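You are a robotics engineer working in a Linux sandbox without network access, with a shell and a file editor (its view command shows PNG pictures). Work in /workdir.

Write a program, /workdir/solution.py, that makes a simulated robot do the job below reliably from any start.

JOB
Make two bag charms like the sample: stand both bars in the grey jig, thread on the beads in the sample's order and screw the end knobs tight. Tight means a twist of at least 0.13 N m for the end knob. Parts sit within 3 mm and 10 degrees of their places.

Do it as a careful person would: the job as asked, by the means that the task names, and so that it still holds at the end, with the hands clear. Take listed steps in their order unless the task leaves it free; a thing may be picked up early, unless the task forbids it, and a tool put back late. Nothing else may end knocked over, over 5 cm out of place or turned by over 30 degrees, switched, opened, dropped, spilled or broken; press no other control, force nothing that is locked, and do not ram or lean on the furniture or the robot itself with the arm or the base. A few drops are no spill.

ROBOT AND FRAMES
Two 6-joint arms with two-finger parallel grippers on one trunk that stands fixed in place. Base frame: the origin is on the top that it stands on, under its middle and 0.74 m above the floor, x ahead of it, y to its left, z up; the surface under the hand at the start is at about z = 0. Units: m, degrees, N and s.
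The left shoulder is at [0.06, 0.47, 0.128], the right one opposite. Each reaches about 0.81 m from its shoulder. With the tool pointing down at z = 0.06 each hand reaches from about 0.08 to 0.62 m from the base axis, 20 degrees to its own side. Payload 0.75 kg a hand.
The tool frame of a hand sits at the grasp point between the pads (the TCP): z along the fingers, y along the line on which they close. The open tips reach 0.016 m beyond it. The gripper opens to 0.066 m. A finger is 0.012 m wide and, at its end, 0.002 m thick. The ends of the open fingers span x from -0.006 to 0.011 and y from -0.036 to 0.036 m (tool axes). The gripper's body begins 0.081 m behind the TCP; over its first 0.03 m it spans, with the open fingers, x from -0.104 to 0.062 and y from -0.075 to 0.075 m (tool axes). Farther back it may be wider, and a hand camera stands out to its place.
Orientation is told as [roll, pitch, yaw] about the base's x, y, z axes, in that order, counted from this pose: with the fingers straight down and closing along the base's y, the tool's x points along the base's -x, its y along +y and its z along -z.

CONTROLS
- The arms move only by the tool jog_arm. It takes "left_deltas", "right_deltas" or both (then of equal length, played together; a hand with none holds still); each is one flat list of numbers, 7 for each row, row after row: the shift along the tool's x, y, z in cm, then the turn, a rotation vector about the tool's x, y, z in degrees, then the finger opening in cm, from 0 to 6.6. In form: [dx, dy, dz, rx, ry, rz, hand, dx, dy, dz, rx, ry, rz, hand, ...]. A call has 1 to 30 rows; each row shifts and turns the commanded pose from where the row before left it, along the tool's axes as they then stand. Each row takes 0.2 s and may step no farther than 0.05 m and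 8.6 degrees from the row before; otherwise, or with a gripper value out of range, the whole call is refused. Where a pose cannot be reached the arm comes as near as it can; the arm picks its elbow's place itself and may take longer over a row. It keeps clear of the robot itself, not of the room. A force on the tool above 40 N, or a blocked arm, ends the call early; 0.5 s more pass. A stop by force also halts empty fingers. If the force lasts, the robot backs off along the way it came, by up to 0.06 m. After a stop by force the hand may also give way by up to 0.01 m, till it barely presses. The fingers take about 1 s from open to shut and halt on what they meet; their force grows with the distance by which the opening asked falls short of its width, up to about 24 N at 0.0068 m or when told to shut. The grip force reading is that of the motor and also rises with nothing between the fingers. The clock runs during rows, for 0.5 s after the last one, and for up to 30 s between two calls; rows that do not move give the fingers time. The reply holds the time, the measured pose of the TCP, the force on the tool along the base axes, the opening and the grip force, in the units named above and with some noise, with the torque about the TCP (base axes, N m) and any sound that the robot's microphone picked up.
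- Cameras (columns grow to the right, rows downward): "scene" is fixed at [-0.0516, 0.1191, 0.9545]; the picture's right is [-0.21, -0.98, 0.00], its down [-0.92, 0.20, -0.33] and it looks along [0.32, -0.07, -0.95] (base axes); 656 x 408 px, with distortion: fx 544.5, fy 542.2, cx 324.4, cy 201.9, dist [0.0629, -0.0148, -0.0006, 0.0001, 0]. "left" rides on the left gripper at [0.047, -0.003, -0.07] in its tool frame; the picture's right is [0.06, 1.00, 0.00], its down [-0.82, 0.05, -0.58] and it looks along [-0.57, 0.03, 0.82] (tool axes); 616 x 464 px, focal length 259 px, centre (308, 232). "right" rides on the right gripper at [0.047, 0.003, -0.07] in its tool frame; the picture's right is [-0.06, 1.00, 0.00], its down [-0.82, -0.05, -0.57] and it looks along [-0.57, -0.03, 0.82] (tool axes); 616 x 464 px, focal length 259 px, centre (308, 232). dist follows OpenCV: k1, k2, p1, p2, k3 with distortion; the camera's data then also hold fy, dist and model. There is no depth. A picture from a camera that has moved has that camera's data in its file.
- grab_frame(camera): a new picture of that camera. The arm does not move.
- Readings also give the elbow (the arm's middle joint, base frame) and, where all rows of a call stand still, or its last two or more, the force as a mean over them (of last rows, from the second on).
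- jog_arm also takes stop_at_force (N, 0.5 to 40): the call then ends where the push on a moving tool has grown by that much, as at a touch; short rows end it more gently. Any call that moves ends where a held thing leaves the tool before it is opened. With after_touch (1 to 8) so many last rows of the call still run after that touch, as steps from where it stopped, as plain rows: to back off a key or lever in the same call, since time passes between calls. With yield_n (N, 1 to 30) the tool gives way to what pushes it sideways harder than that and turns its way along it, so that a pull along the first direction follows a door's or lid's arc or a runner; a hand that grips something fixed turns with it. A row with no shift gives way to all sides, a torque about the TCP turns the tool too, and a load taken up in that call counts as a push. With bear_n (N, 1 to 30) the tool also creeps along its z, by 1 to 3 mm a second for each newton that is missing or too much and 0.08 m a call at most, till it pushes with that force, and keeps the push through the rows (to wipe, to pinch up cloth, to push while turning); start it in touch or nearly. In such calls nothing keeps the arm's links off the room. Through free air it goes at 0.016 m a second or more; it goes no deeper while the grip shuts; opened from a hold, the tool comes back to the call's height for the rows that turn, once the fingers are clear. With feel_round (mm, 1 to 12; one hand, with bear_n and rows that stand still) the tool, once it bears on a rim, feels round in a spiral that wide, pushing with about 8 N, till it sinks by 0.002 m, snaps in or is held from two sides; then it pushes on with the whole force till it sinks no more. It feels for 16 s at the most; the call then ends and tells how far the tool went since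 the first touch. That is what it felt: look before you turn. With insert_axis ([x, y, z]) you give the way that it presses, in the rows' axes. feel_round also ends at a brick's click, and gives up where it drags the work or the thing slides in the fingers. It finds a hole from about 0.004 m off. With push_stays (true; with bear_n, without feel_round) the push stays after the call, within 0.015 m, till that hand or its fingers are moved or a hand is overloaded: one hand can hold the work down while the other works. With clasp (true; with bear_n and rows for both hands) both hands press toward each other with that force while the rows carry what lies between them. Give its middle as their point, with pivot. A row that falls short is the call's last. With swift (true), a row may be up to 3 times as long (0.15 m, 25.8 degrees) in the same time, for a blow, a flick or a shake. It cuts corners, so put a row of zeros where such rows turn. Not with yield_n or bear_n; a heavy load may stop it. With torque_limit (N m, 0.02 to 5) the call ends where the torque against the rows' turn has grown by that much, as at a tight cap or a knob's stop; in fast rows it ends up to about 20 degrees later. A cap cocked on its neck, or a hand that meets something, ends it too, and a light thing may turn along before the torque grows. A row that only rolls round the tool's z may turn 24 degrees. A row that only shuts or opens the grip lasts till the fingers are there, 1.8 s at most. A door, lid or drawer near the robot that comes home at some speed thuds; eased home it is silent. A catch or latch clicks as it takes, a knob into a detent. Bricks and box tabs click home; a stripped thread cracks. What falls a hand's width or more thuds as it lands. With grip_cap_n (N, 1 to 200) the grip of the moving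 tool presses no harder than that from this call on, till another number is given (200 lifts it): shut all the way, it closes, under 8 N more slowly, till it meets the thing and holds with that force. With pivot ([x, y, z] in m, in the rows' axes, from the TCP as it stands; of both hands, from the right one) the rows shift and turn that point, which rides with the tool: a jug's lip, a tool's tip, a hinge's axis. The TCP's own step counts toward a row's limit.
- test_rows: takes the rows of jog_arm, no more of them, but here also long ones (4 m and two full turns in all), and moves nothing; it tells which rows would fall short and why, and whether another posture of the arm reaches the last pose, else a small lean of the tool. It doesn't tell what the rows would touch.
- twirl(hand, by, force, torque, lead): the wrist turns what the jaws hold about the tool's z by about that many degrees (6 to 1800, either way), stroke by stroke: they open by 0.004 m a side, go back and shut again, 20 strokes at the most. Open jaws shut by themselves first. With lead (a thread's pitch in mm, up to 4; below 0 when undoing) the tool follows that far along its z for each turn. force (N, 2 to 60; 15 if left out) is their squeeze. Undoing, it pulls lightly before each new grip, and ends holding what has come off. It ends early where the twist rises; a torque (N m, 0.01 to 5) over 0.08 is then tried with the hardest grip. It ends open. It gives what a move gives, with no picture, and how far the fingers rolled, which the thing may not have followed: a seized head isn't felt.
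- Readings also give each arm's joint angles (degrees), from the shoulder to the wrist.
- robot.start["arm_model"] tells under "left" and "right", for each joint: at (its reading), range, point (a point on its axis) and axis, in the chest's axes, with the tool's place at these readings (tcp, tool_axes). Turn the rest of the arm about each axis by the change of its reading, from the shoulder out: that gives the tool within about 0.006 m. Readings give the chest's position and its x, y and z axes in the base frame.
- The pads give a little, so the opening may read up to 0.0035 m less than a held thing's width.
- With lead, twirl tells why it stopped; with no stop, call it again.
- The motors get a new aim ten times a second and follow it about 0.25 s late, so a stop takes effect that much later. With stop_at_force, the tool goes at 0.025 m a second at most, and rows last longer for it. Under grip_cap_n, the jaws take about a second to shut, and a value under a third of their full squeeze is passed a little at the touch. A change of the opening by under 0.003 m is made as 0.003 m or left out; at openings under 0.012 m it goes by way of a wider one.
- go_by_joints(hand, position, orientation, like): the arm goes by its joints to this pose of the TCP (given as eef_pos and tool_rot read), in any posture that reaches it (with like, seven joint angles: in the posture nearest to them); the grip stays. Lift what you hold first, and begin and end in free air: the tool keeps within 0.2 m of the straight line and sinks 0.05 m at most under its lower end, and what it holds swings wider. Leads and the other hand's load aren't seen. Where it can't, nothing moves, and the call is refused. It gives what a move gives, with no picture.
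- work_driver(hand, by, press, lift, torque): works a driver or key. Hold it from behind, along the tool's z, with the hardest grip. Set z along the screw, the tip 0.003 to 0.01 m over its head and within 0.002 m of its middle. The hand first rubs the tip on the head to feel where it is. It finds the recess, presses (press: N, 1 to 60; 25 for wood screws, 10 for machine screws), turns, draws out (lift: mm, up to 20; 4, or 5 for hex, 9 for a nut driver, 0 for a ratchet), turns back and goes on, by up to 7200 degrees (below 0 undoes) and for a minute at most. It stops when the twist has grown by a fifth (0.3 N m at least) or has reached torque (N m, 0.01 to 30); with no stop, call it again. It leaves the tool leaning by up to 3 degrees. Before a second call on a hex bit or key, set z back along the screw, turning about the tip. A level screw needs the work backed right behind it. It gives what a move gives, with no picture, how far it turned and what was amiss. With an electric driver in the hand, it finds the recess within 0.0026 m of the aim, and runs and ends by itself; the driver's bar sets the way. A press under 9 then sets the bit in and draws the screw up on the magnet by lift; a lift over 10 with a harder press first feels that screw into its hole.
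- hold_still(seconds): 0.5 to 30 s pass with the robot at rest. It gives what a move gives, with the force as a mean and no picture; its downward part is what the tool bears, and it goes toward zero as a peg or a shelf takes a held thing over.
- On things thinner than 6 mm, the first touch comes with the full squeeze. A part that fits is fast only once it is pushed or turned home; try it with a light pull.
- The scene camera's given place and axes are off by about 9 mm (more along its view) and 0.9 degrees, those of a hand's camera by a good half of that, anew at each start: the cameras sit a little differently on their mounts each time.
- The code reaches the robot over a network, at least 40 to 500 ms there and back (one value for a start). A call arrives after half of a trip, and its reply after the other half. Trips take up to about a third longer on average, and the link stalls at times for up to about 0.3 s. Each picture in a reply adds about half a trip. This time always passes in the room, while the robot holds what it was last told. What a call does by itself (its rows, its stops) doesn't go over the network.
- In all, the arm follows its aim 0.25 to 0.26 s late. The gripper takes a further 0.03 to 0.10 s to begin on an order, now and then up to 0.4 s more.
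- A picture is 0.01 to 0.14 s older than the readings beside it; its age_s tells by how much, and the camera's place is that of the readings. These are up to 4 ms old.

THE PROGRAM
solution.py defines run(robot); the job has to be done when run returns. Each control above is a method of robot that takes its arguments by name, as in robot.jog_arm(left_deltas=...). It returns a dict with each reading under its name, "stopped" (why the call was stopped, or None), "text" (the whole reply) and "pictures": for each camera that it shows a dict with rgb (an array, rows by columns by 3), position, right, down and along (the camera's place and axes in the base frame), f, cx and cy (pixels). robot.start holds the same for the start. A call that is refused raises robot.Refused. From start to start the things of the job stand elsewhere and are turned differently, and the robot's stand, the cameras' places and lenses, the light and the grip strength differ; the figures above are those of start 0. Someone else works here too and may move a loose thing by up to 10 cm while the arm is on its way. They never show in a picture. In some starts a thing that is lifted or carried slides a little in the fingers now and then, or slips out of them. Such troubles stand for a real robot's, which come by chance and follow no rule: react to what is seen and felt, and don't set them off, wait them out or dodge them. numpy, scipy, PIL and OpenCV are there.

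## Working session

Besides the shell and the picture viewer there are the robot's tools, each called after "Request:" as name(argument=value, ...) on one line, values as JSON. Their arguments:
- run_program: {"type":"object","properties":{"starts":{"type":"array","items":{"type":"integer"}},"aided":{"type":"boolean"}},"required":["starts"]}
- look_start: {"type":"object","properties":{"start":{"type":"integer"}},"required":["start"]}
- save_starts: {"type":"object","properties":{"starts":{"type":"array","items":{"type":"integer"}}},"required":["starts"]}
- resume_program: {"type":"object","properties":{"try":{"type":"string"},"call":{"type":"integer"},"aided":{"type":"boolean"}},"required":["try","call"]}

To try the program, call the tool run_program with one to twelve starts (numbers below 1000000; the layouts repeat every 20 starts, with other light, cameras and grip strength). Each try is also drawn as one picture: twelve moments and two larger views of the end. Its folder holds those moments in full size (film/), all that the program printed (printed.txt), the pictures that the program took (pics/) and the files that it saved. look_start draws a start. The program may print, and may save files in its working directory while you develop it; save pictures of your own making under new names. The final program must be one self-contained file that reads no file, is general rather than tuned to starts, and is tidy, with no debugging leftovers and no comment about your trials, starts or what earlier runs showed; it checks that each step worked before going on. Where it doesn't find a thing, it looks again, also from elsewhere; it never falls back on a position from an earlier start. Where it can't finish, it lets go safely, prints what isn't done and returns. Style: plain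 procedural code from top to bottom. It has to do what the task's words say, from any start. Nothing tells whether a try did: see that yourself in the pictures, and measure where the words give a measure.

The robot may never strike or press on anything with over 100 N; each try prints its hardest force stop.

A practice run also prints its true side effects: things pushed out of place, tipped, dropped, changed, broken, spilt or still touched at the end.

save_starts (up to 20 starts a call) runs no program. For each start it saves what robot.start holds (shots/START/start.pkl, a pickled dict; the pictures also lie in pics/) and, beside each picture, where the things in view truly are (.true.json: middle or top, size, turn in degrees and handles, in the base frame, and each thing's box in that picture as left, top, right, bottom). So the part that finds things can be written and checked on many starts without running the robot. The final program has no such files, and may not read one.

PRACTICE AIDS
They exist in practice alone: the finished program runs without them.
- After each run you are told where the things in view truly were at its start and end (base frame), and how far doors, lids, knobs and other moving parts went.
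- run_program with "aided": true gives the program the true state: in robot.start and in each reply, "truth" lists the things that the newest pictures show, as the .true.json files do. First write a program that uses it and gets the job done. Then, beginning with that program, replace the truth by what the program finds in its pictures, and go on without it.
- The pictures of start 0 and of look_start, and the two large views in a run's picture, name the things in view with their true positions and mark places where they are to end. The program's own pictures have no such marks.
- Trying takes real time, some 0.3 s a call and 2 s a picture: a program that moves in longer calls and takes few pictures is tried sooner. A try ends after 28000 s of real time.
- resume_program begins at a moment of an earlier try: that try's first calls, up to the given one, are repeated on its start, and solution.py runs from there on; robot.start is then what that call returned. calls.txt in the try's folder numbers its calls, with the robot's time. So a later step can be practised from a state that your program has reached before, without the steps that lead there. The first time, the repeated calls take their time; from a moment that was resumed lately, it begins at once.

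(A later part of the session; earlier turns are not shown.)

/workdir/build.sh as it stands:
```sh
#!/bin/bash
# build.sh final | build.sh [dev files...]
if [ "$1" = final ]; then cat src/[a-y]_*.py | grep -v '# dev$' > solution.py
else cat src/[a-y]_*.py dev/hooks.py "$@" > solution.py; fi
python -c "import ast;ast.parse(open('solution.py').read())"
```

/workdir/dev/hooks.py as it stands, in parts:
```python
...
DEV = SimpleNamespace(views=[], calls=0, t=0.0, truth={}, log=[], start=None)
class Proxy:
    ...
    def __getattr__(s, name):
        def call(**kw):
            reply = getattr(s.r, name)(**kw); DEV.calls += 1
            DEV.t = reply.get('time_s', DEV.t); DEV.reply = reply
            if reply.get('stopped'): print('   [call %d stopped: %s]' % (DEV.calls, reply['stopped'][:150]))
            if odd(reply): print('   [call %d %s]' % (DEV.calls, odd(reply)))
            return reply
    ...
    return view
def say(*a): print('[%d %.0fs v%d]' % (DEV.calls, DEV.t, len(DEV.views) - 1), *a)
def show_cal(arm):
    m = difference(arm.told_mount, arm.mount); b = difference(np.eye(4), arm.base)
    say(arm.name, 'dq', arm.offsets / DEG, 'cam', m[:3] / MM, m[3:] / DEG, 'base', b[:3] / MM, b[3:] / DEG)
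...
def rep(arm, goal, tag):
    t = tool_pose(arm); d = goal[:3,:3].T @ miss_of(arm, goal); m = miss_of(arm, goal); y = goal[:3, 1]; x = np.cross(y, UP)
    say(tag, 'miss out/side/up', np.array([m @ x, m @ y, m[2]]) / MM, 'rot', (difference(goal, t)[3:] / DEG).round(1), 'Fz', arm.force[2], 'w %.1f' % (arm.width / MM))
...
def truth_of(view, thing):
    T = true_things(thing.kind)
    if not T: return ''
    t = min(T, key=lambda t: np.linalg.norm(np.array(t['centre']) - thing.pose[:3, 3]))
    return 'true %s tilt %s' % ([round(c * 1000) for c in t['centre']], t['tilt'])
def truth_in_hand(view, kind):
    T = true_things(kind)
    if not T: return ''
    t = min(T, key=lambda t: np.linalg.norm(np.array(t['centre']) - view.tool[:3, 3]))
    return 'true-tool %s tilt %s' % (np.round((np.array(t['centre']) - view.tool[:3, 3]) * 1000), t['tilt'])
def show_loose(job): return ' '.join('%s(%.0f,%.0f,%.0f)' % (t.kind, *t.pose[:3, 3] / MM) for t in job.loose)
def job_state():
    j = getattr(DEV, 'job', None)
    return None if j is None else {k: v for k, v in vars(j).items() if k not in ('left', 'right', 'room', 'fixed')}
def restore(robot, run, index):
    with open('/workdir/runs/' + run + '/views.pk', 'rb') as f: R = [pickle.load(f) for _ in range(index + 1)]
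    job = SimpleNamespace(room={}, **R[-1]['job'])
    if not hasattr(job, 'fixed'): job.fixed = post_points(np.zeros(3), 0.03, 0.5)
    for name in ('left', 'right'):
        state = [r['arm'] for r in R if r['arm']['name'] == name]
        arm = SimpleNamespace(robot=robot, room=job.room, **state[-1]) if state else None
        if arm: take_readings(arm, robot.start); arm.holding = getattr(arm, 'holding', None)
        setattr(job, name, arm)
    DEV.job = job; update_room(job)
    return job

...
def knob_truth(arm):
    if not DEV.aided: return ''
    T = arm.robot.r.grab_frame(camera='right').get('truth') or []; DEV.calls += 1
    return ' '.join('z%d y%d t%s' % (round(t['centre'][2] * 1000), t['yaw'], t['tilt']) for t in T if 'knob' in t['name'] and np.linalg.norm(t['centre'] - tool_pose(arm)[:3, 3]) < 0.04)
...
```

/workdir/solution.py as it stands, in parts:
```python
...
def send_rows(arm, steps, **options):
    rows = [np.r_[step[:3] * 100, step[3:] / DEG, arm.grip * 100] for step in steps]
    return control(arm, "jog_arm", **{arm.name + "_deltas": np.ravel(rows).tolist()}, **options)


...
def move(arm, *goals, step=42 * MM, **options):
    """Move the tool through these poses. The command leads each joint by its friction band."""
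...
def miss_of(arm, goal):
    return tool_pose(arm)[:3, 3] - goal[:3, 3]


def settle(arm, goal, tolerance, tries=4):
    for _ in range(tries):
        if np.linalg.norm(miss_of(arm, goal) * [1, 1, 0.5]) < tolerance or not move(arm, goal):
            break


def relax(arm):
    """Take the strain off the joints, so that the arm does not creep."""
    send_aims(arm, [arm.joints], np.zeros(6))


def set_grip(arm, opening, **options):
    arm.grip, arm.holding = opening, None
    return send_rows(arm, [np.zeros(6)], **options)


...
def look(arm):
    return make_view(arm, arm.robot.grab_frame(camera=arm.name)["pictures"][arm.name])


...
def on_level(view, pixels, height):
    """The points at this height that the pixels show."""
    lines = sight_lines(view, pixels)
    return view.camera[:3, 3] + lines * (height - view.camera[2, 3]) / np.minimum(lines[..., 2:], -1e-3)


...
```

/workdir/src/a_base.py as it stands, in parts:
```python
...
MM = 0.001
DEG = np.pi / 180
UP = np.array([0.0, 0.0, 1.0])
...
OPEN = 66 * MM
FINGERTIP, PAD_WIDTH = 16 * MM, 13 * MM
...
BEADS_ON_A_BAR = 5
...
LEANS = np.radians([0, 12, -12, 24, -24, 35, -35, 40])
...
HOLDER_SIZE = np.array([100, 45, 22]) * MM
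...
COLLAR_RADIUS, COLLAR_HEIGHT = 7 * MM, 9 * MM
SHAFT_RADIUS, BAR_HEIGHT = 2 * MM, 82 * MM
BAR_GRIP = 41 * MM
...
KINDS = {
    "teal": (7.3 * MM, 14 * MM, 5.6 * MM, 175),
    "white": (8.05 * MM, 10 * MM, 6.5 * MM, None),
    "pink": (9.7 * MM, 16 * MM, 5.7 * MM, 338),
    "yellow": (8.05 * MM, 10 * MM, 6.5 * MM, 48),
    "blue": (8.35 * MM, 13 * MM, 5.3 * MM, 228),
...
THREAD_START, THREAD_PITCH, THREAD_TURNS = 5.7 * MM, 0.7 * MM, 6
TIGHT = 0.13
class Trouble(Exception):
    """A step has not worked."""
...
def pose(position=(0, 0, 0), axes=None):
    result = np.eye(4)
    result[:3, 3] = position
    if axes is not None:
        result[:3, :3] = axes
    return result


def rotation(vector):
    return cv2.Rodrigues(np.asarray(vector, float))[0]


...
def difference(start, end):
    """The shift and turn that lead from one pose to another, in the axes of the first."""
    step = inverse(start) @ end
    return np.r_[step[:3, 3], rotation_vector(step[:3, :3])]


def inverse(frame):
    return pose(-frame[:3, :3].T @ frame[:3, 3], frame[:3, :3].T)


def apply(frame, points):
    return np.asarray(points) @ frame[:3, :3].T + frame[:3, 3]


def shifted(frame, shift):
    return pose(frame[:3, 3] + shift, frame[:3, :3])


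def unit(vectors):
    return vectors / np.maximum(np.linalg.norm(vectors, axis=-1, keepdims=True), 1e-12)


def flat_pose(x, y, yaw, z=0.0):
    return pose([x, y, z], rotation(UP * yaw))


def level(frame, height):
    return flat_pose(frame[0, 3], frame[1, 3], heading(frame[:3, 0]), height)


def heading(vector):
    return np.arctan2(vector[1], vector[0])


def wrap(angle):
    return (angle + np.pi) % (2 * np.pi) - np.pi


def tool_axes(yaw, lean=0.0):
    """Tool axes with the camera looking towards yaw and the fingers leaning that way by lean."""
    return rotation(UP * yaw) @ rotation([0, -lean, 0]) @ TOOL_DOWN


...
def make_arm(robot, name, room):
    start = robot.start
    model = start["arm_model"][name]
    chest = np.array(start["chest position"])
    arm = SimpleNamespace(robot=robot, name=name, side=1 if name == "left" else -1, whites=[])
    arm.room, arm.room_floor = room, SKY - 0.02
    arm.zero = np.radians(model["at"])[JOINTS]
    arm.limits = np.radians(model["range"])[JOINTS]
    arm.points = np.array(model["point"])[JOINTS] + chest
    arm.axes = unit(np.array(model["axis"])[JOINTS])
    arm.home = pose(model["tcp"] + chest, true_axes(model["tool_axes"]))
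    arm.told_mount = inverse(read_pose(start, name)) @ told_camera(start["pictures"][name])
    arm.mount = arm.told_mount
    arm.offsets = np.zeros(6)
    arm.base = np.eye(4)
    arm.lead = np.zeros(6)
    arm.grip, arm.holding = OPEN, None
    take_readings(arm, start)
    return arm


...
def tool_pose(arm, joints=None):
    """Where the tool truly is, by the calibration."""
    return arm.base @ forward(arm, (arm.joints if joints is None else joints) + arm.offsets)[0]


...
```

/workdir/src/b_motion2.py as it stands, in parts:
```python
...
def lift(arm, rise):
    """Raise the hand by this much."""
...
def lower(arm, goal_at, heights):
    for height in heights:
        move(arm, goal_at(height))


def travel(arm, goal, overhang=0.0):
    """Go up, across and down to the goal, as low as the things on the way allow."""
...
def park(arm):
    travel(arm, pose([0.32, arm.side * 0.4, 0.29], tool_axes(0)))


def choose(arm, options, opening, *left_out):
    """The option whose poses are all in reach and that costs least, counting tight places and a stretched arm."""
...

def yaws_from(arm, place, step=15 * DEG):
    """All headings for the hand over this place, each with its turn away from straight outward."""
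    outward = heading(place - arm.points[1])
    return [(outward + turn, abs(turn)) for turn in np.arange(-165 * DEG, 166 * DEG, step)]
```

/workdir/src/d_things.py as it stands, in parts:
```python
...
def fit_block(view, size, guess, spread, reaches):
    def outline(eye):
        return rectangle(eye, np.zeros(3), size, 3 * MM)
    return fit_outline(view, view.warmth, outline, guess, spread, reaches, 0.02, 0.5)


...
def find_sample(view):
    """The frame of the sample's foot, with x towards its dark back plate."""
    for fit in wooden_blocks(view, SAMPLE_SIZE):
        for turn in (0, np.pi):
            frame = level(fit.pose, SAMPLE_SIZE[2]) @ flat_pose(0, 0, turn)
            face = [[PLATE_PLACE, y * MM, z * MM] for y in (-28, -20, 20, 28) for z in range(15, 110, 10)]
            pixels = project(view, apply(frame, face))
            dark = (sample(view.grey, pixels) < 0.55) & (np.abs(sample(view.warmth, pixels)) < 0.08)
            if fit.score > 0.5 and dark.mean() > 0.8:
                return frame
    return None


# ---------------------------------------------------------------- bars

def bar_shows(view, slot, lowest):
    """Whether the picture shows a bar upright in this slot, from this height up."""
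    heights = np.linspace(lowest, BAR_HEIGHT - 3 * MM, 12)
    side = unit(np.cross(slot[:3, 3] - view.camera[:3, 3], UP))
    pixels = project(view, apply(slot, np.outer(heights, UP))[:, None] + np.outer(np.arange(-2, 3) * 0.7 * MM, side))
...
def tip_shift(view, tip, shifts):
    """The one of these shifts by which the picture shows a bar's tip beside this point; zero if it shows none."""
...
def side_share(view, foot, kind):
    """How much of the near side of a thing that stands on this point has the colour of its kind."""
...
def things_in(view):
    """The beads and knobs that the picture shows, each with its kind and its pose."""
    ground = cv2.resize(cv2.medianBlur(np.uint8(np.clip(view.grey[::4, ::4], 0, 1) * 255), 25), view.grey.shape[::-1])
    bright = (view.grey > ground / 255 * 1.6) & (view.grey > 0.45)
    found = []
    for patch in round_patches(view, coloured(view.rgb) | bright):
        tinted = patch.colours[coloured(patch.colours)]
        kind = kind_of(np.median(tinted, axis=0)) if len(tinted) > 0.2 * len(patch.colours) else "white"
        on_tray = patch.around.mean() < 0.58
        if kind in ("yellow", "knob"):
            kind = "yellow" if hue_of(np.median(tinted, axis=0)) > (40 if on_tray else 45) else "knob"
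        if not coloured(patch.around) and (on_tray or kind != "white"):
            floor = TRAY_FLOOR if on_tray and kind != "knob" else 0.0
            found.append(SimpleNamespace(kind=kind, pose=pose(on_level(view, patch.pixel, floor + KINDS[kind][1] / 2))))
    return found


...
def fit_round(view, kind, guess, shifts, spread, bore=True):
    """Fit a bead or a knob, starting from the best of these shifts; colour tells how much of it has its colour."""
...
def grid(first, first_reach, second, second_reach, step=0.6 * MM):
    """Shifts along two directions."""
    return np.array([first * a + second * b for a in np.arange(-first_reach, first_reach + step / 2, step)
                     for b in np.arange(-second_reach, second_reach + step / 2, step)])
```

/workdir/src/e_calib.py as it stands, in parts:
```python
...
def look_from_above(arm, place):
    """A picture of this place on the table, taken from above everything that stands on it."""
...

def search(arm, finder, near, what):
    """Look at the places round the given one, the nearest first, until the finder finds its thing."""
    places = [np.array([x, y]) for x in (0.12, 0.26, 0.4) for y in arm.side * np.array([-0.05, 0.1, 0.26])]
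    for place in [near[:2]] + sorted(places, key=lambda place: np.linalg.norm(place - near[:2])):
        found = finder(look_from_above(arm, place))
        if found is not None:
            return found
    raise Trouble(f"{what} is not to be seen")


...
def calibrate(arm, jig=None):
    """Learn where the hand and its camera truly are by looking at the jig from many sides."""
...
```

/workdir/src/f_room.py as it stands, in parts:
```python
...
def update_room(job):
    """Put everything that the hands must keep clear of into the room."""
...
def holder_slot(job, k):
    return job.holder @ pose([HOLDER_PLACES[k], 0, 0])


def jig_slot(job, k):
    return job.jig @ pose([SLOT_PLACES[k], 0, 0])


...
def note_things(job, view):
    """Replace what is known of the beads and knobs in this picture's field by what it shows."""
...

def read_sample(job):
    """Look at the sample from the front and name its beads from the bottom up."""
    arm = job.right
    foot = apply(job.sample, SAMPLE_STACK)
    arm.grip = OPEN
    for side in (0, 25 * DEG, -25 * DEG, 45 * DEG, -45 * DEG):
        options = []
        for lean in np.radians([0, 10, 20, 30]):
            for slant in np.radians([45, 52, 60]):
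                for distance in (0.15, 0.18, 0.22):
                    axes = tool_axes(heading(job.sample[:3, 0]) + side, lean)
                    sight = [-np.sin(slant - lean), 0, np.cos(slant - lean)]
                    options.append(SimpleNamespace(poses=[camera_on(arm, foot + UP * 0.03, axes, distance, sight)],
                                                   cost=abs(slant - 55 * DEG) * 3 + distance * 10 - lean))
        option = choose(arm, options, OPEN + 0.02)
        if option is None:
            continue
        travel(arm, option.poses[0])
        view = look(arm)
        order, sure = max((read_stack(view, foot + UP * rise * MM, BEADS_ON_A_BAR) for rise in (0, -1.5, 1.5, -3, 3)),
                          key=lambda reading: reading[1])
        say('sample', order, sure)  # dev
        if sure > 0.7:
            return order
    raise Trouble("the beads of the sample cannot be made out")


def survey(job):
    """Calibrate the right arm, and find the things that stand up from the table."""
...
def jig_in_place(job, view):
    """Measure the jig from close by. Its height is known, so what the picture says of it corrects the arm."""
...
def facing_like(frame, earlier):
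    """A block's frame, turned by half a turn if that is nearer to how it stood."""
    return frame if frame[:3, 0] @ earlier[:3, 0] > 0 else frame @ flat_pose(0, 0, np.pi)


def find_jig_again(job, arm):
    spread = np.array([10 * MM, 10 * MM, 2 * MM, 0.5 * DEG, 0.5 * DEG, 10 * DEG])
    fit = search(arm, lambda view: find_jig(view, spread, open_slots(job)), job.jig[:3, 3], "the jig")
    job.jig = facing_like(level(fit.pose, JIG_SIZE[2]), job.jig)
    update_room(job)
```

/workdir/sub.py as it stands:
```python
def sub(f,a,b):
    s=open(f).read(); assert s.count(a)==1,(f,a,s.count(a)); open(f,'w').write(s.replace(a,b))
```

```bash
cd /workdir && cat > src/g_bars.py <<'E'


# ---------------------------------------------------------------- standing the bars

def turn_from_outward(arm, frame):
    return abs(wrap(heading(frame[:3, 1]) - np.pi / 2 - heading(frame[:3, 3] - arm.points[1])))


def find_holder_again(job, arm):
    job.holder = facing_like(search(arm, find_holder, job.holder[:3, 3], "the bar holder"), job.holder)
    update_room(job)


def take_bar(job, arm):
    """Draw a bar out of the holder. Gives its pose in the tool's frame."""
    picks = []
    for k in np.flatnonzero(job.in_holder):
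        options = []
        for turn in (0, np.pi):
            for cost, height in ((0, BAR_GRIP), (2, BAR_GRIP + 14 * MM)):
                grasp = holder_slot(job, k) @ pose([0, 0, height], tool_axes(turn))
                options.append(SimpleNamespace(cost=cost + 0.2 * turn_from_outward(arm, grasp), poses=[grasp],
                                               k=k, turn=turn, height=height))
        picks.append(choose(arm, options, 24 * MM, ("waiting", k), "holder"))
    pick = cheapest(picks)
    if pick is None:
        raise Trouble("there is no bar in the holder within reach")

    def over_bar(rise):
        return holder_slot(job, pick.k) @ pose([0, 0, pick.height + rise], tool_axes(pick.turn))

    arm.grip = 24 * MM
    travel(arm, over_bar(120 * MM - pick.height))
    spread = np.array([4 * MM, 4 * MM, 1.5 * MM, 0.25 * DEG, 0.25 * DEG, 5 * DEG])
    for rise in (22 * MM, 5 * MM):
        view = look(arm)
        fit = fit_block(view, HOLDER_SIZE, job.holder, spread, (8, 5, 3, 2))
        say('holder %.2f' % fit.score, difference(job.holder, fit.pose) * ([1000] * 3 + [57.3] * 3), bar_shows(view, holder_slot(job, pick.k), 15 * MM))  # dev
        if fit.score < 0.7:
            find_holder_again(job, arm)
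            raise Trouble("the bar holder has moved")
        job.holder = level(fit.pose, fit.pose[2, 3])
        move(arm, over_bar(rise))
    move(arm, over_bar(0))
    settle(arm, over_bar(0), 1.2 * MM, 4)
    rep(arm, over_bar(0), 'bar grasp')  # dev
    set_grip(arm, 0)
    if not 1.2 * MM < arm.width < 6 * MM:
        job.in_holder[pick.k] = bar_shows(view, holder_slot(job, pick.k), 15 * MM)
        raise Trouble("the fingers have not closed on a bar")
    held = inverse(tool_pose(arm)) @ holder_slot(job, pick.k)
    held[1, 3] = 0
    arm.holding, arm.source = "bar", tool_pose(arm)
    job.in_holder[pick.k] = False
    update_room(job)
    lower(arm, over_bar, (8 * MM, 20 * MM, 50 * MM))
    return held


def measure_held_bar(view, held):
    """The pose of the bar in the tool's frame, lower than before if its tip shows that it has slid."""
    shifts = grid(UP, 22 * MM, view.tool[:3, 1], 1.5 * MM, 0.3 * MM) - UP * 15 * MM
    slide = -tip_shift(view, apply(view.tool @ held, UP * BAR_HEIGHT), shifts)[2]
    return held @ pose(-UP * slide) if slide > 3 * MM else held


def stand_bar(job, arm, held):
    """Put the held bar into a free slot of the jig."""
    for _ in range(6):
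        options = []
        for k in range(2):
            for turn in (0, np.pi):
                goal = jig_slot(job, k) @ flat_pose(0, 0, turn) @ inverse(held)
                cost = 0.2 * turn_from_outward(arm, goal) + 3 * (1 - np.linalg.norm(goal[:3, 3] - arm.points[1]))
                if not job.charms[k].standing:
                    options.append(SimpleNamespace(cost=cost, poses=[goal, shifted(goal, UP * 0.06)], k=k, turn=turn))
        put = choose(arm, options, 24 * MM, "jig")
        if put is None:
            raise Trouble("the jig's slot is out of reach")

        def over_slot(rise):
            return jig_slot(job, put.k) @ flat_pose(0, 0, put.turn, rise) @ inverse(held)

        travel(arm, over_slot(60 * MM), 45 * MM)
        view = look(arm)
        held = measure_held_bar(view, held)
        if not jig_in_place(job, view):
            find_jig_again(job, arm)
            continue
        lower(arm, over_slot, (35 * MM, 26 * MM))
        jig_in_place(job, look(arm))
        if seat_bar(arm, over_slot):
            break
        lift(arm, 25 * MM)
    else:
        raise Trouble("a bar does not go into its slot")
    relax(arm)
    set_grip(arm, 24 * MM)
    move(arm, over_slot(10 * MM))
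    lift(arm, 0.14 - tool_pose(arm)[2, 3])
    charm = job.charms[put.k]
    charm.standing = True
    view = look(arm)
    jig_in_place(job, view)
    charm.standing = bar_shows(view, jig_slot(job, put.k), 15 * MM)
    update_room(job)
    if not charm.standing:
        raise Trouble("a bar does not stand in the jig")


def seat_bar(arm, over_slot):
    """Lower the bar's tab into the slot, feeling round for it if it lands on the rim. Tells whether it is in."""
    try:
        lower(arm, over_slot, np.array([22, 19, 17, 14, 11]) * MM)
        rep(arm, over_slot(11 * MM), ' in')  # dev
        if miss_of(arm, over_slot(0))[2] > 13.5 * MM:
            send_rows(arm, [np.zeros(6)] * 3, bear_n=4, feel_round=3)
            arm.lead = np.zeros(6)
        if miss_of(arm, over_slot(0))[2] < 13.5 * MM:
            lower(arm, over_slot, [rise for rise in (5 * MM, -1 * MM) if rise < miss_of(arm, over_slot(0))[2]])
    except Dropped:
        return True
    rep(arm, over_slot(0), 'bar in')  # dev
    return miss_of(arm, over_slot(0))[2] < 7 * MM


def move_bar(job):
    arm = bring_out(job, job.right)
    stand_bar(job, arm, take_bar(job, arm))
E
cat > src/h_pick.py <<'E'


# ---------------------------------------------------------------- taking a bead or a knob

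def grasp_of(thing, yaw, lean):
    """The tool's pose at which the pads hold the thing by its middle, with their lowest corner off the floor."""
    over = min(KINDS[thing.kind][1] / 2 - 2.6 * MM, 5 * MM)
    slope, side = np.tan(max(abs(lean), 1e-6)), np.copysign(1, lean)
    inside = (min(over / slope, PAD_WIDTH / np.cos(lean) - over * slope) - over * slope) / 2
    corner = thing.pose[:3, 3] - rotation(UP * yaw) @ [side * inside, 0, over]
    return pose(corner, tool_axes(yaw, lean)) @ pose([-side * PAD_WIDTH / 2, 0, -FINGERTIP])


def opening_for(kind):
    return 2 * KINDS[kind][0] + 12 * MM


def grasp_plan(arm, thing, leans):
    """The best way for this arm to take the thing with one of these leans, or None."""
    options = []
    for lean, cost in leans.items():
        for yaw, off in yaws_from(arm, thing.pose[:3, 3]):
            grasp = grasp_of(thing, yaw, lean)
            options.append(SimpleNamespace(cost=cost + 0.3 * off, poses=[grasp, shifted(grasp, UP * 0.04)],
                                           arm=arm, thing=thing, yaw=yaw, lean=lean))
    return choose(arm, options, opening_for(thing.kind), id(thing))


def measure_thing(view, thing, reach, sights):
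    """Measure a thing that lies within this reach of where it was seen, and tell whether it does.

    Its height comes from where this line of sight crosses the earlier ones.
    """
    spread = np.r_[3 * MM, 3 * MM, 2 * MM, [0.01 * DEG] * 3]
    fit = fit_round(view, thing.kind, thing.pose, grid(np.eye(3)[0], reach, np.eye(3)[1], reach), spread)
    say('  ', thing.kind, 'fit %.2f c%.2f s%.2f' % (fit.score, fit.colour, fit.strength), (fit.pose[:3, 3] - thing.pose[:3, 3]) / MM, truth_of(view, thing))  # dev
    if fit.score < 0.3 or fit.colour < 0.4 or fit.strength < 0.42:
        return False
    eye = view.camera[:3, 3]
    line = unit(fit.pose[:3, 3] - eye)
    sights.append((np.eye(3) - np.outer(line, line), eye))
    weights = sights[:1] + [(across / len(sights[1:]), start) for across, start in sights[1:]]
    weights.append((np.diag([0, 0, 0.02]), UP * thing.height))
    crossing = np.linalg.solve(sum(across for across, _ in weights), sum(across @ start for across, start in weights))
    height = np.clip(crossing[2], thing.height - 7 * MM, thing.height + 7 * MM)
    thing.pose = pose(eye + line * (height - eye[2]) / line[2], thing.pose[:3, :3])
    say('      dz %.1f size dz %.1f' % ((height - thing.height) / MM, (fit.pose[2, 3] - thing.height) / MM))  # dev
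    return True


def pick_up(job, plan):
    """Take a bead or a knob as planned. Gives its pose in the tool's frame, or None if it is not there."""
    arm, thing, sights = plan.arm, plan.thing, []

    def over_thing(rise):
        return shifted(grasp_of(thing, plan.yaw, plan.lean), UP * rise)

    arm.grip = opening_for(thing.kind)
    shifts = np.array([[38, 0, 50], [45, 0, 85], [0, 45, 50], [0, -45, 50], [20, 0, 45], [0, 0, 45]]) * MM
    first = choose(arm, [SimpleNamespace(cost=cost, poses=[over_thing(0) @ pose(-shift)])
                         for cost, shift in enumerate(shifts)], arm.grip)
    travel(arm, over_thing(40 * MM) if first is None else first.poses[0])
    if not measure_thing(look(arm), thing, 12 * MM, sights):
        return None
    move(arm, over_thing(32 * MM), over_thing(16 * MM))
    for tolerance in np.array([0, 1.7, 2, 2.5, 3]) * MM:
        view = look(arm)
        if not measure_thing(view, thing, 5 * MM, sights):
            break
        rep(arm, over_thing(0), ' grasp')  # dev
        if np.abs(miss_of(arm, over_thing(0))).max() < tolerance:
            return close_on(job, arm, view, plan)
        lower(arm, over_thing, [0] if tolerance else [5 * MM, 0])
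    lift(arm, 40 * MM)
    return None


def close_on(job, arm, view, plan):
    """Grip the thing between the open fingers and lift it. Gives its pose in the tool's frame."""
    held = inverse(view.tool) @ pose(plan.thing.pose[:3, 3], rotation(UP * plan.yaw))
    held[1, 3] = 0
    set_grip(arm, 0)
    arm.holding, arm.source = plan.thing.kind, view.tool
    forget(job, plan.thing)
    lift(arm, 35 * MM)
    return measure_held(look(arm), held)


def measure_held(view, held):
    """The pose of the held bead or knob in the tool's frame, as the picture shows it.

    The picture tells the line of sight to the thing well and its distance badly. So the thing is put on that
    line, at the nearest point; if that is far off, at the point that a slide up or down would lead to.
    """
    kind, guess = view.arm.holding, view.tool @ held
    shifts = grid(UP, 9 * MM, view.tool[:3, 1], 1.5 * MM, 0.3 * MM)
    fit = fit_round(view, kind, guess, shifts, np.r_[2 * MM, 1 * MM, 2 * MM, np.array([0.01, 3, 0.01]) * DEG])
    if fit.score < 0.4:
        say('  held ?? %.2f' % fit.score)  # dev
        return held
    sight, change = unit(fit.pose[:3, 3] - view.camera[:3, 3]), fit.pose[:3, 3] - guess[:3, 3]
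    slid = abs(np.cross(change, sight) @ view.tool[:3, 1]) > 1.6 * MM
    weighted = sight * [1, 1, 0.06 if slid else 1]
    change = change - sight * (change @ weighted) / (sight @ weighted)
    say('  held%s %.2f c%.2f s%.2f w %.1f' % (' SLID' * int(slid), fit.score, fit.colour, fit.strength, view.grip / MM), held[:3, 3] / MM, guess[:3, :3].T @ change / MM, 'fit', difference(view.tool @ held, fit.pose)[[0, 1, 2, 4]] * [1000, 1000, 1000, 57.3], truth_in_hand(view, kind))  # dev
    return pose(apply(inverse(view.tool), guess[:3, 3] + change), held[:3, :3])


def fetch(job, k, kind):
    """Take a thing of this kind with an arm that can bring it to this bar. Gives its pose in the tool's frame."""
    arms = [job.right, job.left] if kind == "knob" else [job.left, job.right]
    near = np.array([0.28, arms[0].side * 0.2, 0])

    def best_plan():
        things = [thing for thing in job.loose if thing.kind == kind]
        for arm in arms if things else []:
            leans = leans_at_bar(job, arm, k, kind)
            plan = cheapest(grasp_plan(arm, thing, leans) for thing in things)
            if plan is not None:
                return plan
        return None

    def plan_after(view):
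        note_things(job, view)
        return best_plan()

    plan = best_plan()
    for _ in range(6):
        for arm in arms:
            if plan is None:
                bring_out(job, arm).grip = OPEN
                plan = search(arm, plan_after, near)
        if plan is None:
            raise Trouble(f"no {kind} part is to be seen within reach")
        bring_out(job, plan.arm)
        held = pick_up(job, plan)
        if held is not None:
            return held
        say('NOT PICKED', kind)  # dev
        forget(job, plan.thing)
        near, plan = plan.thing.pose[:3, 3], None
    raise Trouble(f"a {kind} part cannot be picked up")
E
cat > src/i_thread.py <<'E'


# ---------------------------------------------------------------- threading

def tip_of(job, k):
    return apply(jig_slot(job, k), [0, 0, BAR_HEIGHT])


def over_tip(tip, kind, held, yaw, rise):
    """The tool's pose at which the held thing is upright, with its underside so far above the bar's tip."""
    return pose(tip + UP * (KINDS[kind][1] / 2 + rise), rotation(UP * yaw)) @ inverse(held)


def plain_grip(lean=0.0):
    return pose([0, 0, 11 * MM], tool_axes(0, lean).T)


def threading_plan(job, arm, k, kind, held):
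    """The best heading for the hand at the bar, or None."""
    tip = tip_of(job, k)
    options = [SimpleNamespace(cost=0.3 * off, yaw=yaw,
                               poses=[over_tip(tip, kind, held, yaw, rise) for rise in (32 * MM, -24 * MM)])
               for yaw, off in yaws_from(arm, tip)]
    return choose(arm, options, 30 * MM, ("charm", k), "jig")


def leans_at_bar(job, arm, k, kind):
    """The leans of the hand at which it can bring a thing to this bar, each with its cost."""
    plans = {lean: threading_plan(job, arm, k, kind, plain_grip(lean)) for lean in LEANS}
    return {lean: plan.cost + 5 * abs(lean) for lean, plan in plans.items() if plan is not None}


def look_at_bar(job, arm, k, kind, held, rise):
    """Hover over the bar and measure the jig from there. Gives the picture and the hand's heading."""
    for _ in range(3):
        plan = threading_plan(job, arm, k, kind, held)
        if plan is None:
            raise Trouble("a bar is out of reach")
        hover = over_tip(tip_of(job, k) + rotation(UP * plan.yaw) @ [2 * MM, 0, 0], kind, held, plan.yaw, rise)
        travel(arm, hover, 5 * MM)
        settle(arm, hover, 2 * MM, 2)
        view = look(arm)
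        if jig_in_place(job, view):
            return view, plan.yaw
        find_jig_again(job, arm)
    raise Trouble("the jig cannot be measured")


def slide_on(arm, goal, depths):
    """Lower the held thing through these depths under the bar's tip, until something bears it."""
    free, width = 0.0, arm.width
    for rise in (12 * MM, 6 * MM):
        move(arm, goal(rise))
        free = max(free, arm.force[2])
    for _ in range(3):
        if np.linalg.norm(miss_of(arm, goal(5 * MM))[:2]) > 0.9 * MM:
            move(arm, goal(5 * MM))
    rep(arm, goal(5 * MM), ' over (free %.1f)' % free)  # dev
    for depth in depths:
        move(arm, goal(-depth))
        rep(arm, goal(-depth), ' on %.0f' % (depth / MM))  # dev
        pressing = arm.force[2] > max(free + 3.5, 7) or arm.width < width - 0.6 * MM
        if pressing or miss_of(arm, goal(-depth))[2] > 5.5 * MM:
            break
    return -miss_of(arm, goal(0))[2]


def set_on_bar(job, arm, k, held, depths, enough):
    """Lower the held thing over the bar's tip by at least enough, let go of it and lift the hand."""
    kind = arm.holding
    for trial in np.array([[0, 0], [0, 0], [1.5, 0], [-1.5, 0], [0, 1.3], [0, -1.3], [3, 0], [-3, 0]]) * MM:
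        view, yaw = look_at_bar(job, arm, k, kind, held, 30 * MM)
        held = measure_held(view, held)
        tip = tip_of(job, k) + tip_shift(view, tip_of(job, k), grid(np.eye(3)[0], 5 * MM, np.eye(3)[1], 5 * MM, 0.2 * MM))
        say('  AIM', np.round(apply(view.tool, held[:3, 3]) - tip, 5).tolist(), 'yaw %.0f' % (yaw / DEG))  # dev
        aim = tip + rotation(UP * yaw) @ np.r_[trial, 0]
        if slide_on(arm, lambda rise: over_tip(aim, kind, held, yaw, rise), depths) > enough:
            relax(arm)
            set_grip(arm, opening_for(kind))
            lift(arm, 30 * MM)
            return
        say('MISSED', kind)  # dev
        lift(arm, 15 * MM)
    raise Trouble(f"a {kind} part does not go onto its bar")


def thread_bead(job, k, kind):
    held = fetch(job, k, kind)
    arm, charm = job.working, job.charms[k]
    try:
        set_on_bar(job, arm, k, held, np.array([-1, 2, 5, 8, 13, 20]) * MM, 9 * MM)
    except Dropped as trouble:
        say('DROPPED', trouble, tool_pose(arm)[:3, 3] / MM)  # dev
        clear_hand(arm)
    view, _ = look_at_bar(job, arm, k, kind, held, 20 * MM)
    foot = apply(jig_slot(job, k), UP * (COLLAR_HEIGHT + sum(KINDS[bead][1] for bead in charm.beads)))
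    say('THREADED', kind, '%.2f' % side_share(view, foot, kind))  # dev
    if side_share(view, foot, kind) < 0.2:
        raise Trouble(f"a {kind} bead has not got onto its bar")
    charm.beads.append(kind)


# ---------------------------------------------------------------- screwing

def knob_depth(charm):
    """How far the knob's underside is below the bar's tip."""
    return THREAD_START + min(charm.turned / (2 * np.pi), THREAD_TURNS) * THREAD_PITCH


def knob_on_bar(job, arm, k):
    """Look for a knob on this bar. Gives the place of the tip inside it, or None."""
    arm.grip = opening_for("knob")
    view, _ = look_at_bar(job, arm, k, "knob", plain_grip(), 25 * MM)
    rise = UP * (KINDS["knob"][1] / 2 - knob_depth(job.charms[k]))
    fit = fit_round(view, "knob", pose(tip_of(job, k) + rise), grid(np.eye(3)[0], 6 * MM, np.eye(3)[1], 6 * MM),
                    np.r_[3 * MM, 3 * MM, 0.3 * MM, [0.01 * DEG] * 3])
    say('KNOB on bar %.2f c%.2f s%.2f' % (fit.score, fit.colour, fit.strength), (fit.pose[:3, 3] - rise - tip_of(job, k)) / MM)  # dev
    return fit.pose[:3, 3] - rise if fit.score > 0.3 and fit.colour > 0.7 else None


def roll(arm, angle, row=20 * DEG, lead=0.0, **options):
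    count = int(np.ceil(abs(angle) / row - 0.01)) or 1
    step = np.array([0, 0, lead / (2 * np.pi), 0, 0, 1]) * angle / count
    reply = send_rows(arm, [step] * count, **options)
    if reply["stopped"]:
        arm.lead = np.zeros(6)
    return reply


def around_knob(arm, tip, rise):
    """The upright pose round the knob, with the hand's heading as it is."""
    return over_tip(tip, "knob", plain_grip(), heading(tool_pose(arm)[:3, 1]) - np.pi / 2, rise)


def stroke(arm, charm, tip, angle, row, limit):
    """Take the knob anew, press it down a little and turn it. Gives the twist felt, or None if the grip was lost."""
    roll(arm, -angle / 2 - arm.joints[5])
    goal = around_knob(arm, tip, -knob_depth(charm))
    settle(arm, goal, 1.3 * MM, 8)
    rep(arm, goal, ' regrip')  # dev
    set_grip(arm, 0)
    if arm.width < 9 * MM:
        raise Trouble("the fingers have not closed on the knob")
    move(arm, shifted(tool_pose(arm), -UP * 2 * MM))
    start = arm.joints[5]
    reply = roll(arm, angle, row, THREAD_PITCH, torque_limit=limit)
    charm.turned += arm.joints[5] - start
    gripped = arm.width > 9 * MM
    say('   stroke %.0f of %.0f' % ((arm.joints[5] - start) / DEG, angle / DEG), 'Tz', reply[arm.name + '_torque'][2], 'w %.1f' % (arm.width / MM), 'STOP' * bool(reply['stopped']), knob_truth(arm))  # dev
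    relax(arm)
    set_grip(arm, opening_for("knob"))
    return (limit if reply["stopped"] else reply[arm.name + "_torque"][2]) if gripped else None


def screw_down(arm, charm, tip):
    """Spin the knob down in long strokes and tighten it in short ones."""
    lower(arm, lambda rise: around_knob(arm, tip, rise - knob_depth(charm)), (12 * MM, 0))
    for _ in range(20):
        twist = stroke(arm, charm, tip, 220 * DEG, 15 * DEG, 0.1)
        if twist is not None and twist < 0.1:
            continue
        twists = []
        for _ in range(6):
            twist = stroke(arm, charm, tip, 30 * DEG, 6 * DEG, TIGHT + 0.03)
            twists += [] if twist is None else [twist]
            if len(twists) >= 3 and (max(twists[-2:]) >= TIGHT or np.mean(twists) < 0.085):
                break
        say('TIGHTENED? turned %.0f' % (charm.turned / DEG), twists)  # dev
        if twists and np.mean(twists) > 0.085:
            return
    raise Trouble("a knob does not get tight")


def screw_knob(job, k):
    charm = job.charms[k]
    if not charm.capped:
        held = fetch(job, k, "knob")
        try:
            set_on_bar(job, job.working, k, held, np.array([-1, 2, 5, 8.5]) * MM, 3.2 * MM)
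        except Dropped:
            say('DROPPED knob', tool_pose(job.working)[:3, 3] / MM)  # dev
            clear_hand(job.working)
    upright = threading_plan(job, job.right, k, "knob", plain_grip())
    arm = bring_out(job, job.left if upright is None else job.right)
    charm.capped = True
    tip = knob_on_bar(job, arm, k)
    if tip is None:
        charm.capped, charm.turned = False, 0.0
        raise Trouble("a knob has not stayed on its bar")
    screw_down(arm, charm, tip)
    lift(arm, 35 * MM)
    if knob_on_bar(job, arm, k) is None:
        raise Trouble("a knob is not to be seen on its bar")
    charm.tight = True
E
cat > src/j_job.py <<'E'


# ---------------------------------------------------------------- the job

def bring_out(job, arm):
    """Give this arm the table to itself."""
    if job.working is not arm:
        park(job.working)
        job.working = arm
    return arm


def clear_hand(arm):
    """Put what the hand holds back where it came from, open the fingers and lift them clear."""
    if arm.holding:
        try:
            travel(arm, shifted(arm.source, UP * 0.05), 45 * MM)
            lower(arm, lambda rise: shifted(arm.source, UP * rise), np.array([26, 20, 14, 8, 1]) * MM)
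        except Trouble as trouble:
            print(f"While putting a part back: {trouble}.")
    set_grip(arm, max(arm.grip, 30 * MM))
    lift(arm, max(0.16 - tool_pose(arm)[2, 3], 0.01))


def persist(job, step, *arguments):
    """Try a step until it has worked, but not for ever."""
    for tries_left in reversed(range(6)):
        try:
            return step(job, *arguments)
        except Trouble as trouble:
            say('TROUBLE', step.__name__, trouble, tool_pose(job.working)[:3, 3] / MM)  # dev
            clear_hand(job.working)
            if not tries_left:
                raise
            print(f"Trying again, as {trouble}.")


def prepare_left(job):
    """Calibrate the left arm, and find the beads with it."""
    arm = bring_out(job, job.left)
    job.jig, views = calibrate(arm, job.jig)
    show_cal(arm)  # dev
    arm.room_floor = 0.02
    update_room(job)
    for view in views:
        note_things(job, view)
    beads = [thing.pose[:3, 3] for thing in job.loose if thing.kind != "knob"]
    note_things(job, look_from_above(arm, np.median(beads, axis=0) if beads else np.array([0.28, 0.2])))
    say(show_loose(job))  # dev


def make_charms(job):
    bring_out(job, job.right)
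    survey(job)
    order = persist(job, read_sample)
    prepare_left(job)
    for _ in job.charms:
        persist(job, move_bar)
    for k in range(2):
        for kind in order:
            persist(job, thread_bead, k, kind)
    for k in range(2):
        persist(job, screw_knob, k)


def report(job):
    for number, charm in enumerate(job.charms, 1):
        undone = [words for words, done in (("its bar does not stand in the jig", charm.standing),
                                            ("it lacks beads", len(charm.beads) == BEADS_ON_A_BAR),
                                            ("it has no tight knob", charm.tight)) if not done]
        print(f"Charm {number} is " + ("not done: " + ", ".join(undone) if undone else "done") + ".")


def run(robot):
    robot = Proxy(robot)  # dev
    job = SimpleNamespace(room={}, loose=[], in_holder=[True, True])
    job.left, job.right = make_arm(robot, "left", job.room), make_arm(robot, "right", job.room)
    job.charms = [SimpleNamespace(standing=False, beads=[], capped=False, turned=0.0, tight=False) for _ in range(2)]
    job.working = job.left
    DEV.job = job  # dev
    for stage in (make_charms, lambda job: clear_hand(job.working), lambda job: park(job.working)):
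        try:
            stage(job)
        except (Trouble, robot.Refused) as trouble:
            print(f"Stopped, as {trouble}.")
    report(job)
    summary()  # dev
E
python - <<'E'
from sub import sub
sub('src/b_motion2.py','''def yaws_from(''','''def cheapest(plans):
    return min((plan for plan in plans if plan is not None), key=lambda plan: plan.cost, default=None)


def yaws_from(''')
sub('src/a_base.py','arm.grip, arm.holding = OPEN, None\n','arm.grip, arm.holding, arm.source = OPEN, None, None\n')
sub('src/e_calib.py','''def search(arm, finder, near, what):
    """Look at the places round the given one, the nearest first, until the finder finds its thing."""''','''def search(arm, finder, near):
    """Look at the places round the given one, the nearest first. Gives what the finder finds, or None."""''')
sub('src/e_calib.py','''    raise Trouble(f"{what} is not to be seen")
''','''    return None


def locate(arm, finder, near, what):
    found = search(arm, finder, near)
    if found is None:
        raise Trouble(f"{what} is not to be seen")
    return found
''')
import re
for f in ('e_calib','f_room','g_bars'):
    t=open('src/%s.py'%f).read()
    t=re.sub(r'search\((arm, .*"the [a-z ]+"\))',r'locate(\1',t)
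    open('src/%s.py'%f,'w').write(t)
sub('src/d_things.py','''            found.append(SimpleNamespace(kind=kind, pose=pose(on_level(view, patch.pixel, floor + KINDS[kind][1] / 2))))''','''            height = floor + KINDS[kind][1] / 2
            found.append(SimpleNamespace(kind=kind, height=height, pose=pose(on_level(view, patch.pixel, height))))''')
sub('src/f_room.py','''def read_sample(job):''','''def forget(job, thing):
    job.loose = [other for other in job.loose if other is not thing]
    update_room(job)


def read_sample(job):''')
sub('dev/hooks.py',"""def say(*a): print('[%d %.0fs v%d]' % (DEV.calls, DEV.t, len(DEV.views) - 1), *a)""",
"""def log(line): open('log.txt', 'a').write(line + '\\n'); DEV.log.append(line)
def say(*a): log('[%d %.0fs v%d] ' % (DEV.calls, DEV.t, len(DEV.views) - 1) + ' '.join(map(str, a)))
def summary():
    odd = [l for l in DEV.log if any(w in l for w in ('MISSED', 'DROPPED', 'TROUBLE', 'NOT PICKED', 'SLID', 'heard'))]
    for l in odd[:5]: print(l[:70])
    print(len(odd), 'events;', [l[l.index('turned'):] for l in DEV.log if 'TIGHTENED' in l])""")
sub('dev/hooks.py',"print('   [call %d stopped: %s]' % (DEV.calls, reply['stopped'][:150]))","log('   [call %d stopped: %s]' % (DEV.calls, reply['stopped'][:150]))")
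sub('dev/hooks.py',"print('   [call %d %s]' % (DEV.calls, odd(reply)))","log('   [call %d %s]' % (DEV.calls, odd(reply)))")
sub('dev/hooks.py',"if k not in ('left', 'right', 'room', 'fixed')}","if k not in ('left', 'right', 'room', 'working')} | {'working_name': j.working.name}")
sub('dev/hooks.py',"    DEV.job = job; update_room(job)","    job.working = getattr(job, getattr(job, 'working_name', 'right')); DEV.job = job; update_room(job)")
E
grep -n "locate(\|search(" src/*.py | cut -c1-170; ./build.sh && python -m pyflakes solution.py 2>&1 | head; grep -n "Refused" -r start0 *.md 2>/dev/null | head -3
```

```text
src/e_calib.py:25:def search(arm, finder, near):
src/e_calib.py:35:def locate(arm, finder, near, what):
src/e_calib.py:36:    found = search(arm, finder, near)
src/e_calib.py:106:        seen = locate(arm, lambda view: find_jig(view, rough), WORK_MIDDLE if jig is None else jig[:3, 3], "the jig")
src/f_room.py:121:    job.holder = locate(arm, remembering(find_holder), first_seen(find_holder, [0.25, -0.17, 0]), "the bar holder")
src/f_room.py:122:    job.sample = locate(arm, remembering(find_sample), first_seen(find_sample, [0.42, -0.05, 0]), "the sample")
src/f_room.py:154:    fit = locate(arm, lambda view: find_jig(view, spread, open_slots(job)), job.jig[:3, 3], "the jig")
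src/g_bars.py:10:    job.holder = facing_like(locate(arm, find_holder, job.holder[:3, 3], "the bar holder"), job.holder)
src/h_pick.py:132:                plan = search(arm, plan_after, near)
python3.13: No module named pyflakes
```

```bash
cd /workdir && python - <<'E'
from sub import sub
sub('src/g_bars.py','''            arm.lead = np.zeros(6)
        if miss_of(arm, over_slot(0))[2] < 13.5 * MM:
            lower(arm, over_slot, [rise for rise in (5 * MM, -1 * MM) if rise < miss_of(arm, over_slot(0))[2]])
''','''            arm.lead = np.zeros(6)
        else:
            lower(arm, over_slot, (5 * MM, -1 * MM))
''')
sub('src/g_bars.py','''    picks = []
    for k in np.flatnonzero(job.in_holder):''','''    if not any(job.in_holder):
        job.in_holder = [True, True]
    picks = []
    for k in np.flatnonzero(job.in_holder):''')
sub('src/i_thread.py','''            lift(arm, 30 * MM)
''','''            lift(arm, 26 * MM + depths[-1])
''')
sub('src/i_thread.py','look_at_bar(job, arm, k, kind, held, 20 * MM)','look_at_bar(job, arm, k, kind, held, 26 * MM)')
sub('src/i_thread.py','plain_grip(), 25 * MM)','plain_grip(), 26 * MM)')
sub('src/h_pick.py','''                bring_out(job, arm).grip = OPEN
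''','''                bring_out(job, arm)
                arm.grip = OPEN
''')
E
./build.sh; cat > lint.py <<'E'
import ast,builtins,sys
src=open('solution.py').read(); t=ast.parse(src)
defs={n.name for n in t.body if isinstance(n,(ast.FunctionDef,ast.ClassDef))}
for n in t.body:
    if isinstance(n,ast.Assign):
        for x in n.targets: defs|={y.id for y in ast.walk(x) if isinstance(y,ast.Name)}
    if isinstance(n,(ast.Import,ast.ImportFrom)): defs|={(a.asname or a.name).split('.')[0] for a in n.names}
used=set()
for f in t.body:
    loc={y.id for y in ast.walk(f) if isinstance(y,ast.Name) and not isinstance(y.ctx,ast.Load)}|{y.arg for y in ast.walk(f) if isinstance(y,ast.arg)}|{y.name for y in ast.walk(f) if isinstance(y,(ast.FunctionDef,ast.ExceptHandler))}
    for y in ast.walk(f):
        if isinstance(y,ast.Name) and isinstance(y.ctx,ast.Load):
            used.add(y.id)
            if y.id not in loc|defs and not hasattr(builtins,y.id): print('undefined',y.id,y.lineno)
print('unused',defs-used)
print('long',[k+1 for k,l in enumerate(src.split('\n')) if len(l)>120 and not l.endswith('# dev')][:20] if len(sys.argv)>1 else '')
E
python lint.py
```

```text
unused {'truth', 'time', 'restore', 'traceback', 'TAB_SIZE', 'dev_drop', 'extra', 'COLLAR_RADIUS'}
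long 
```

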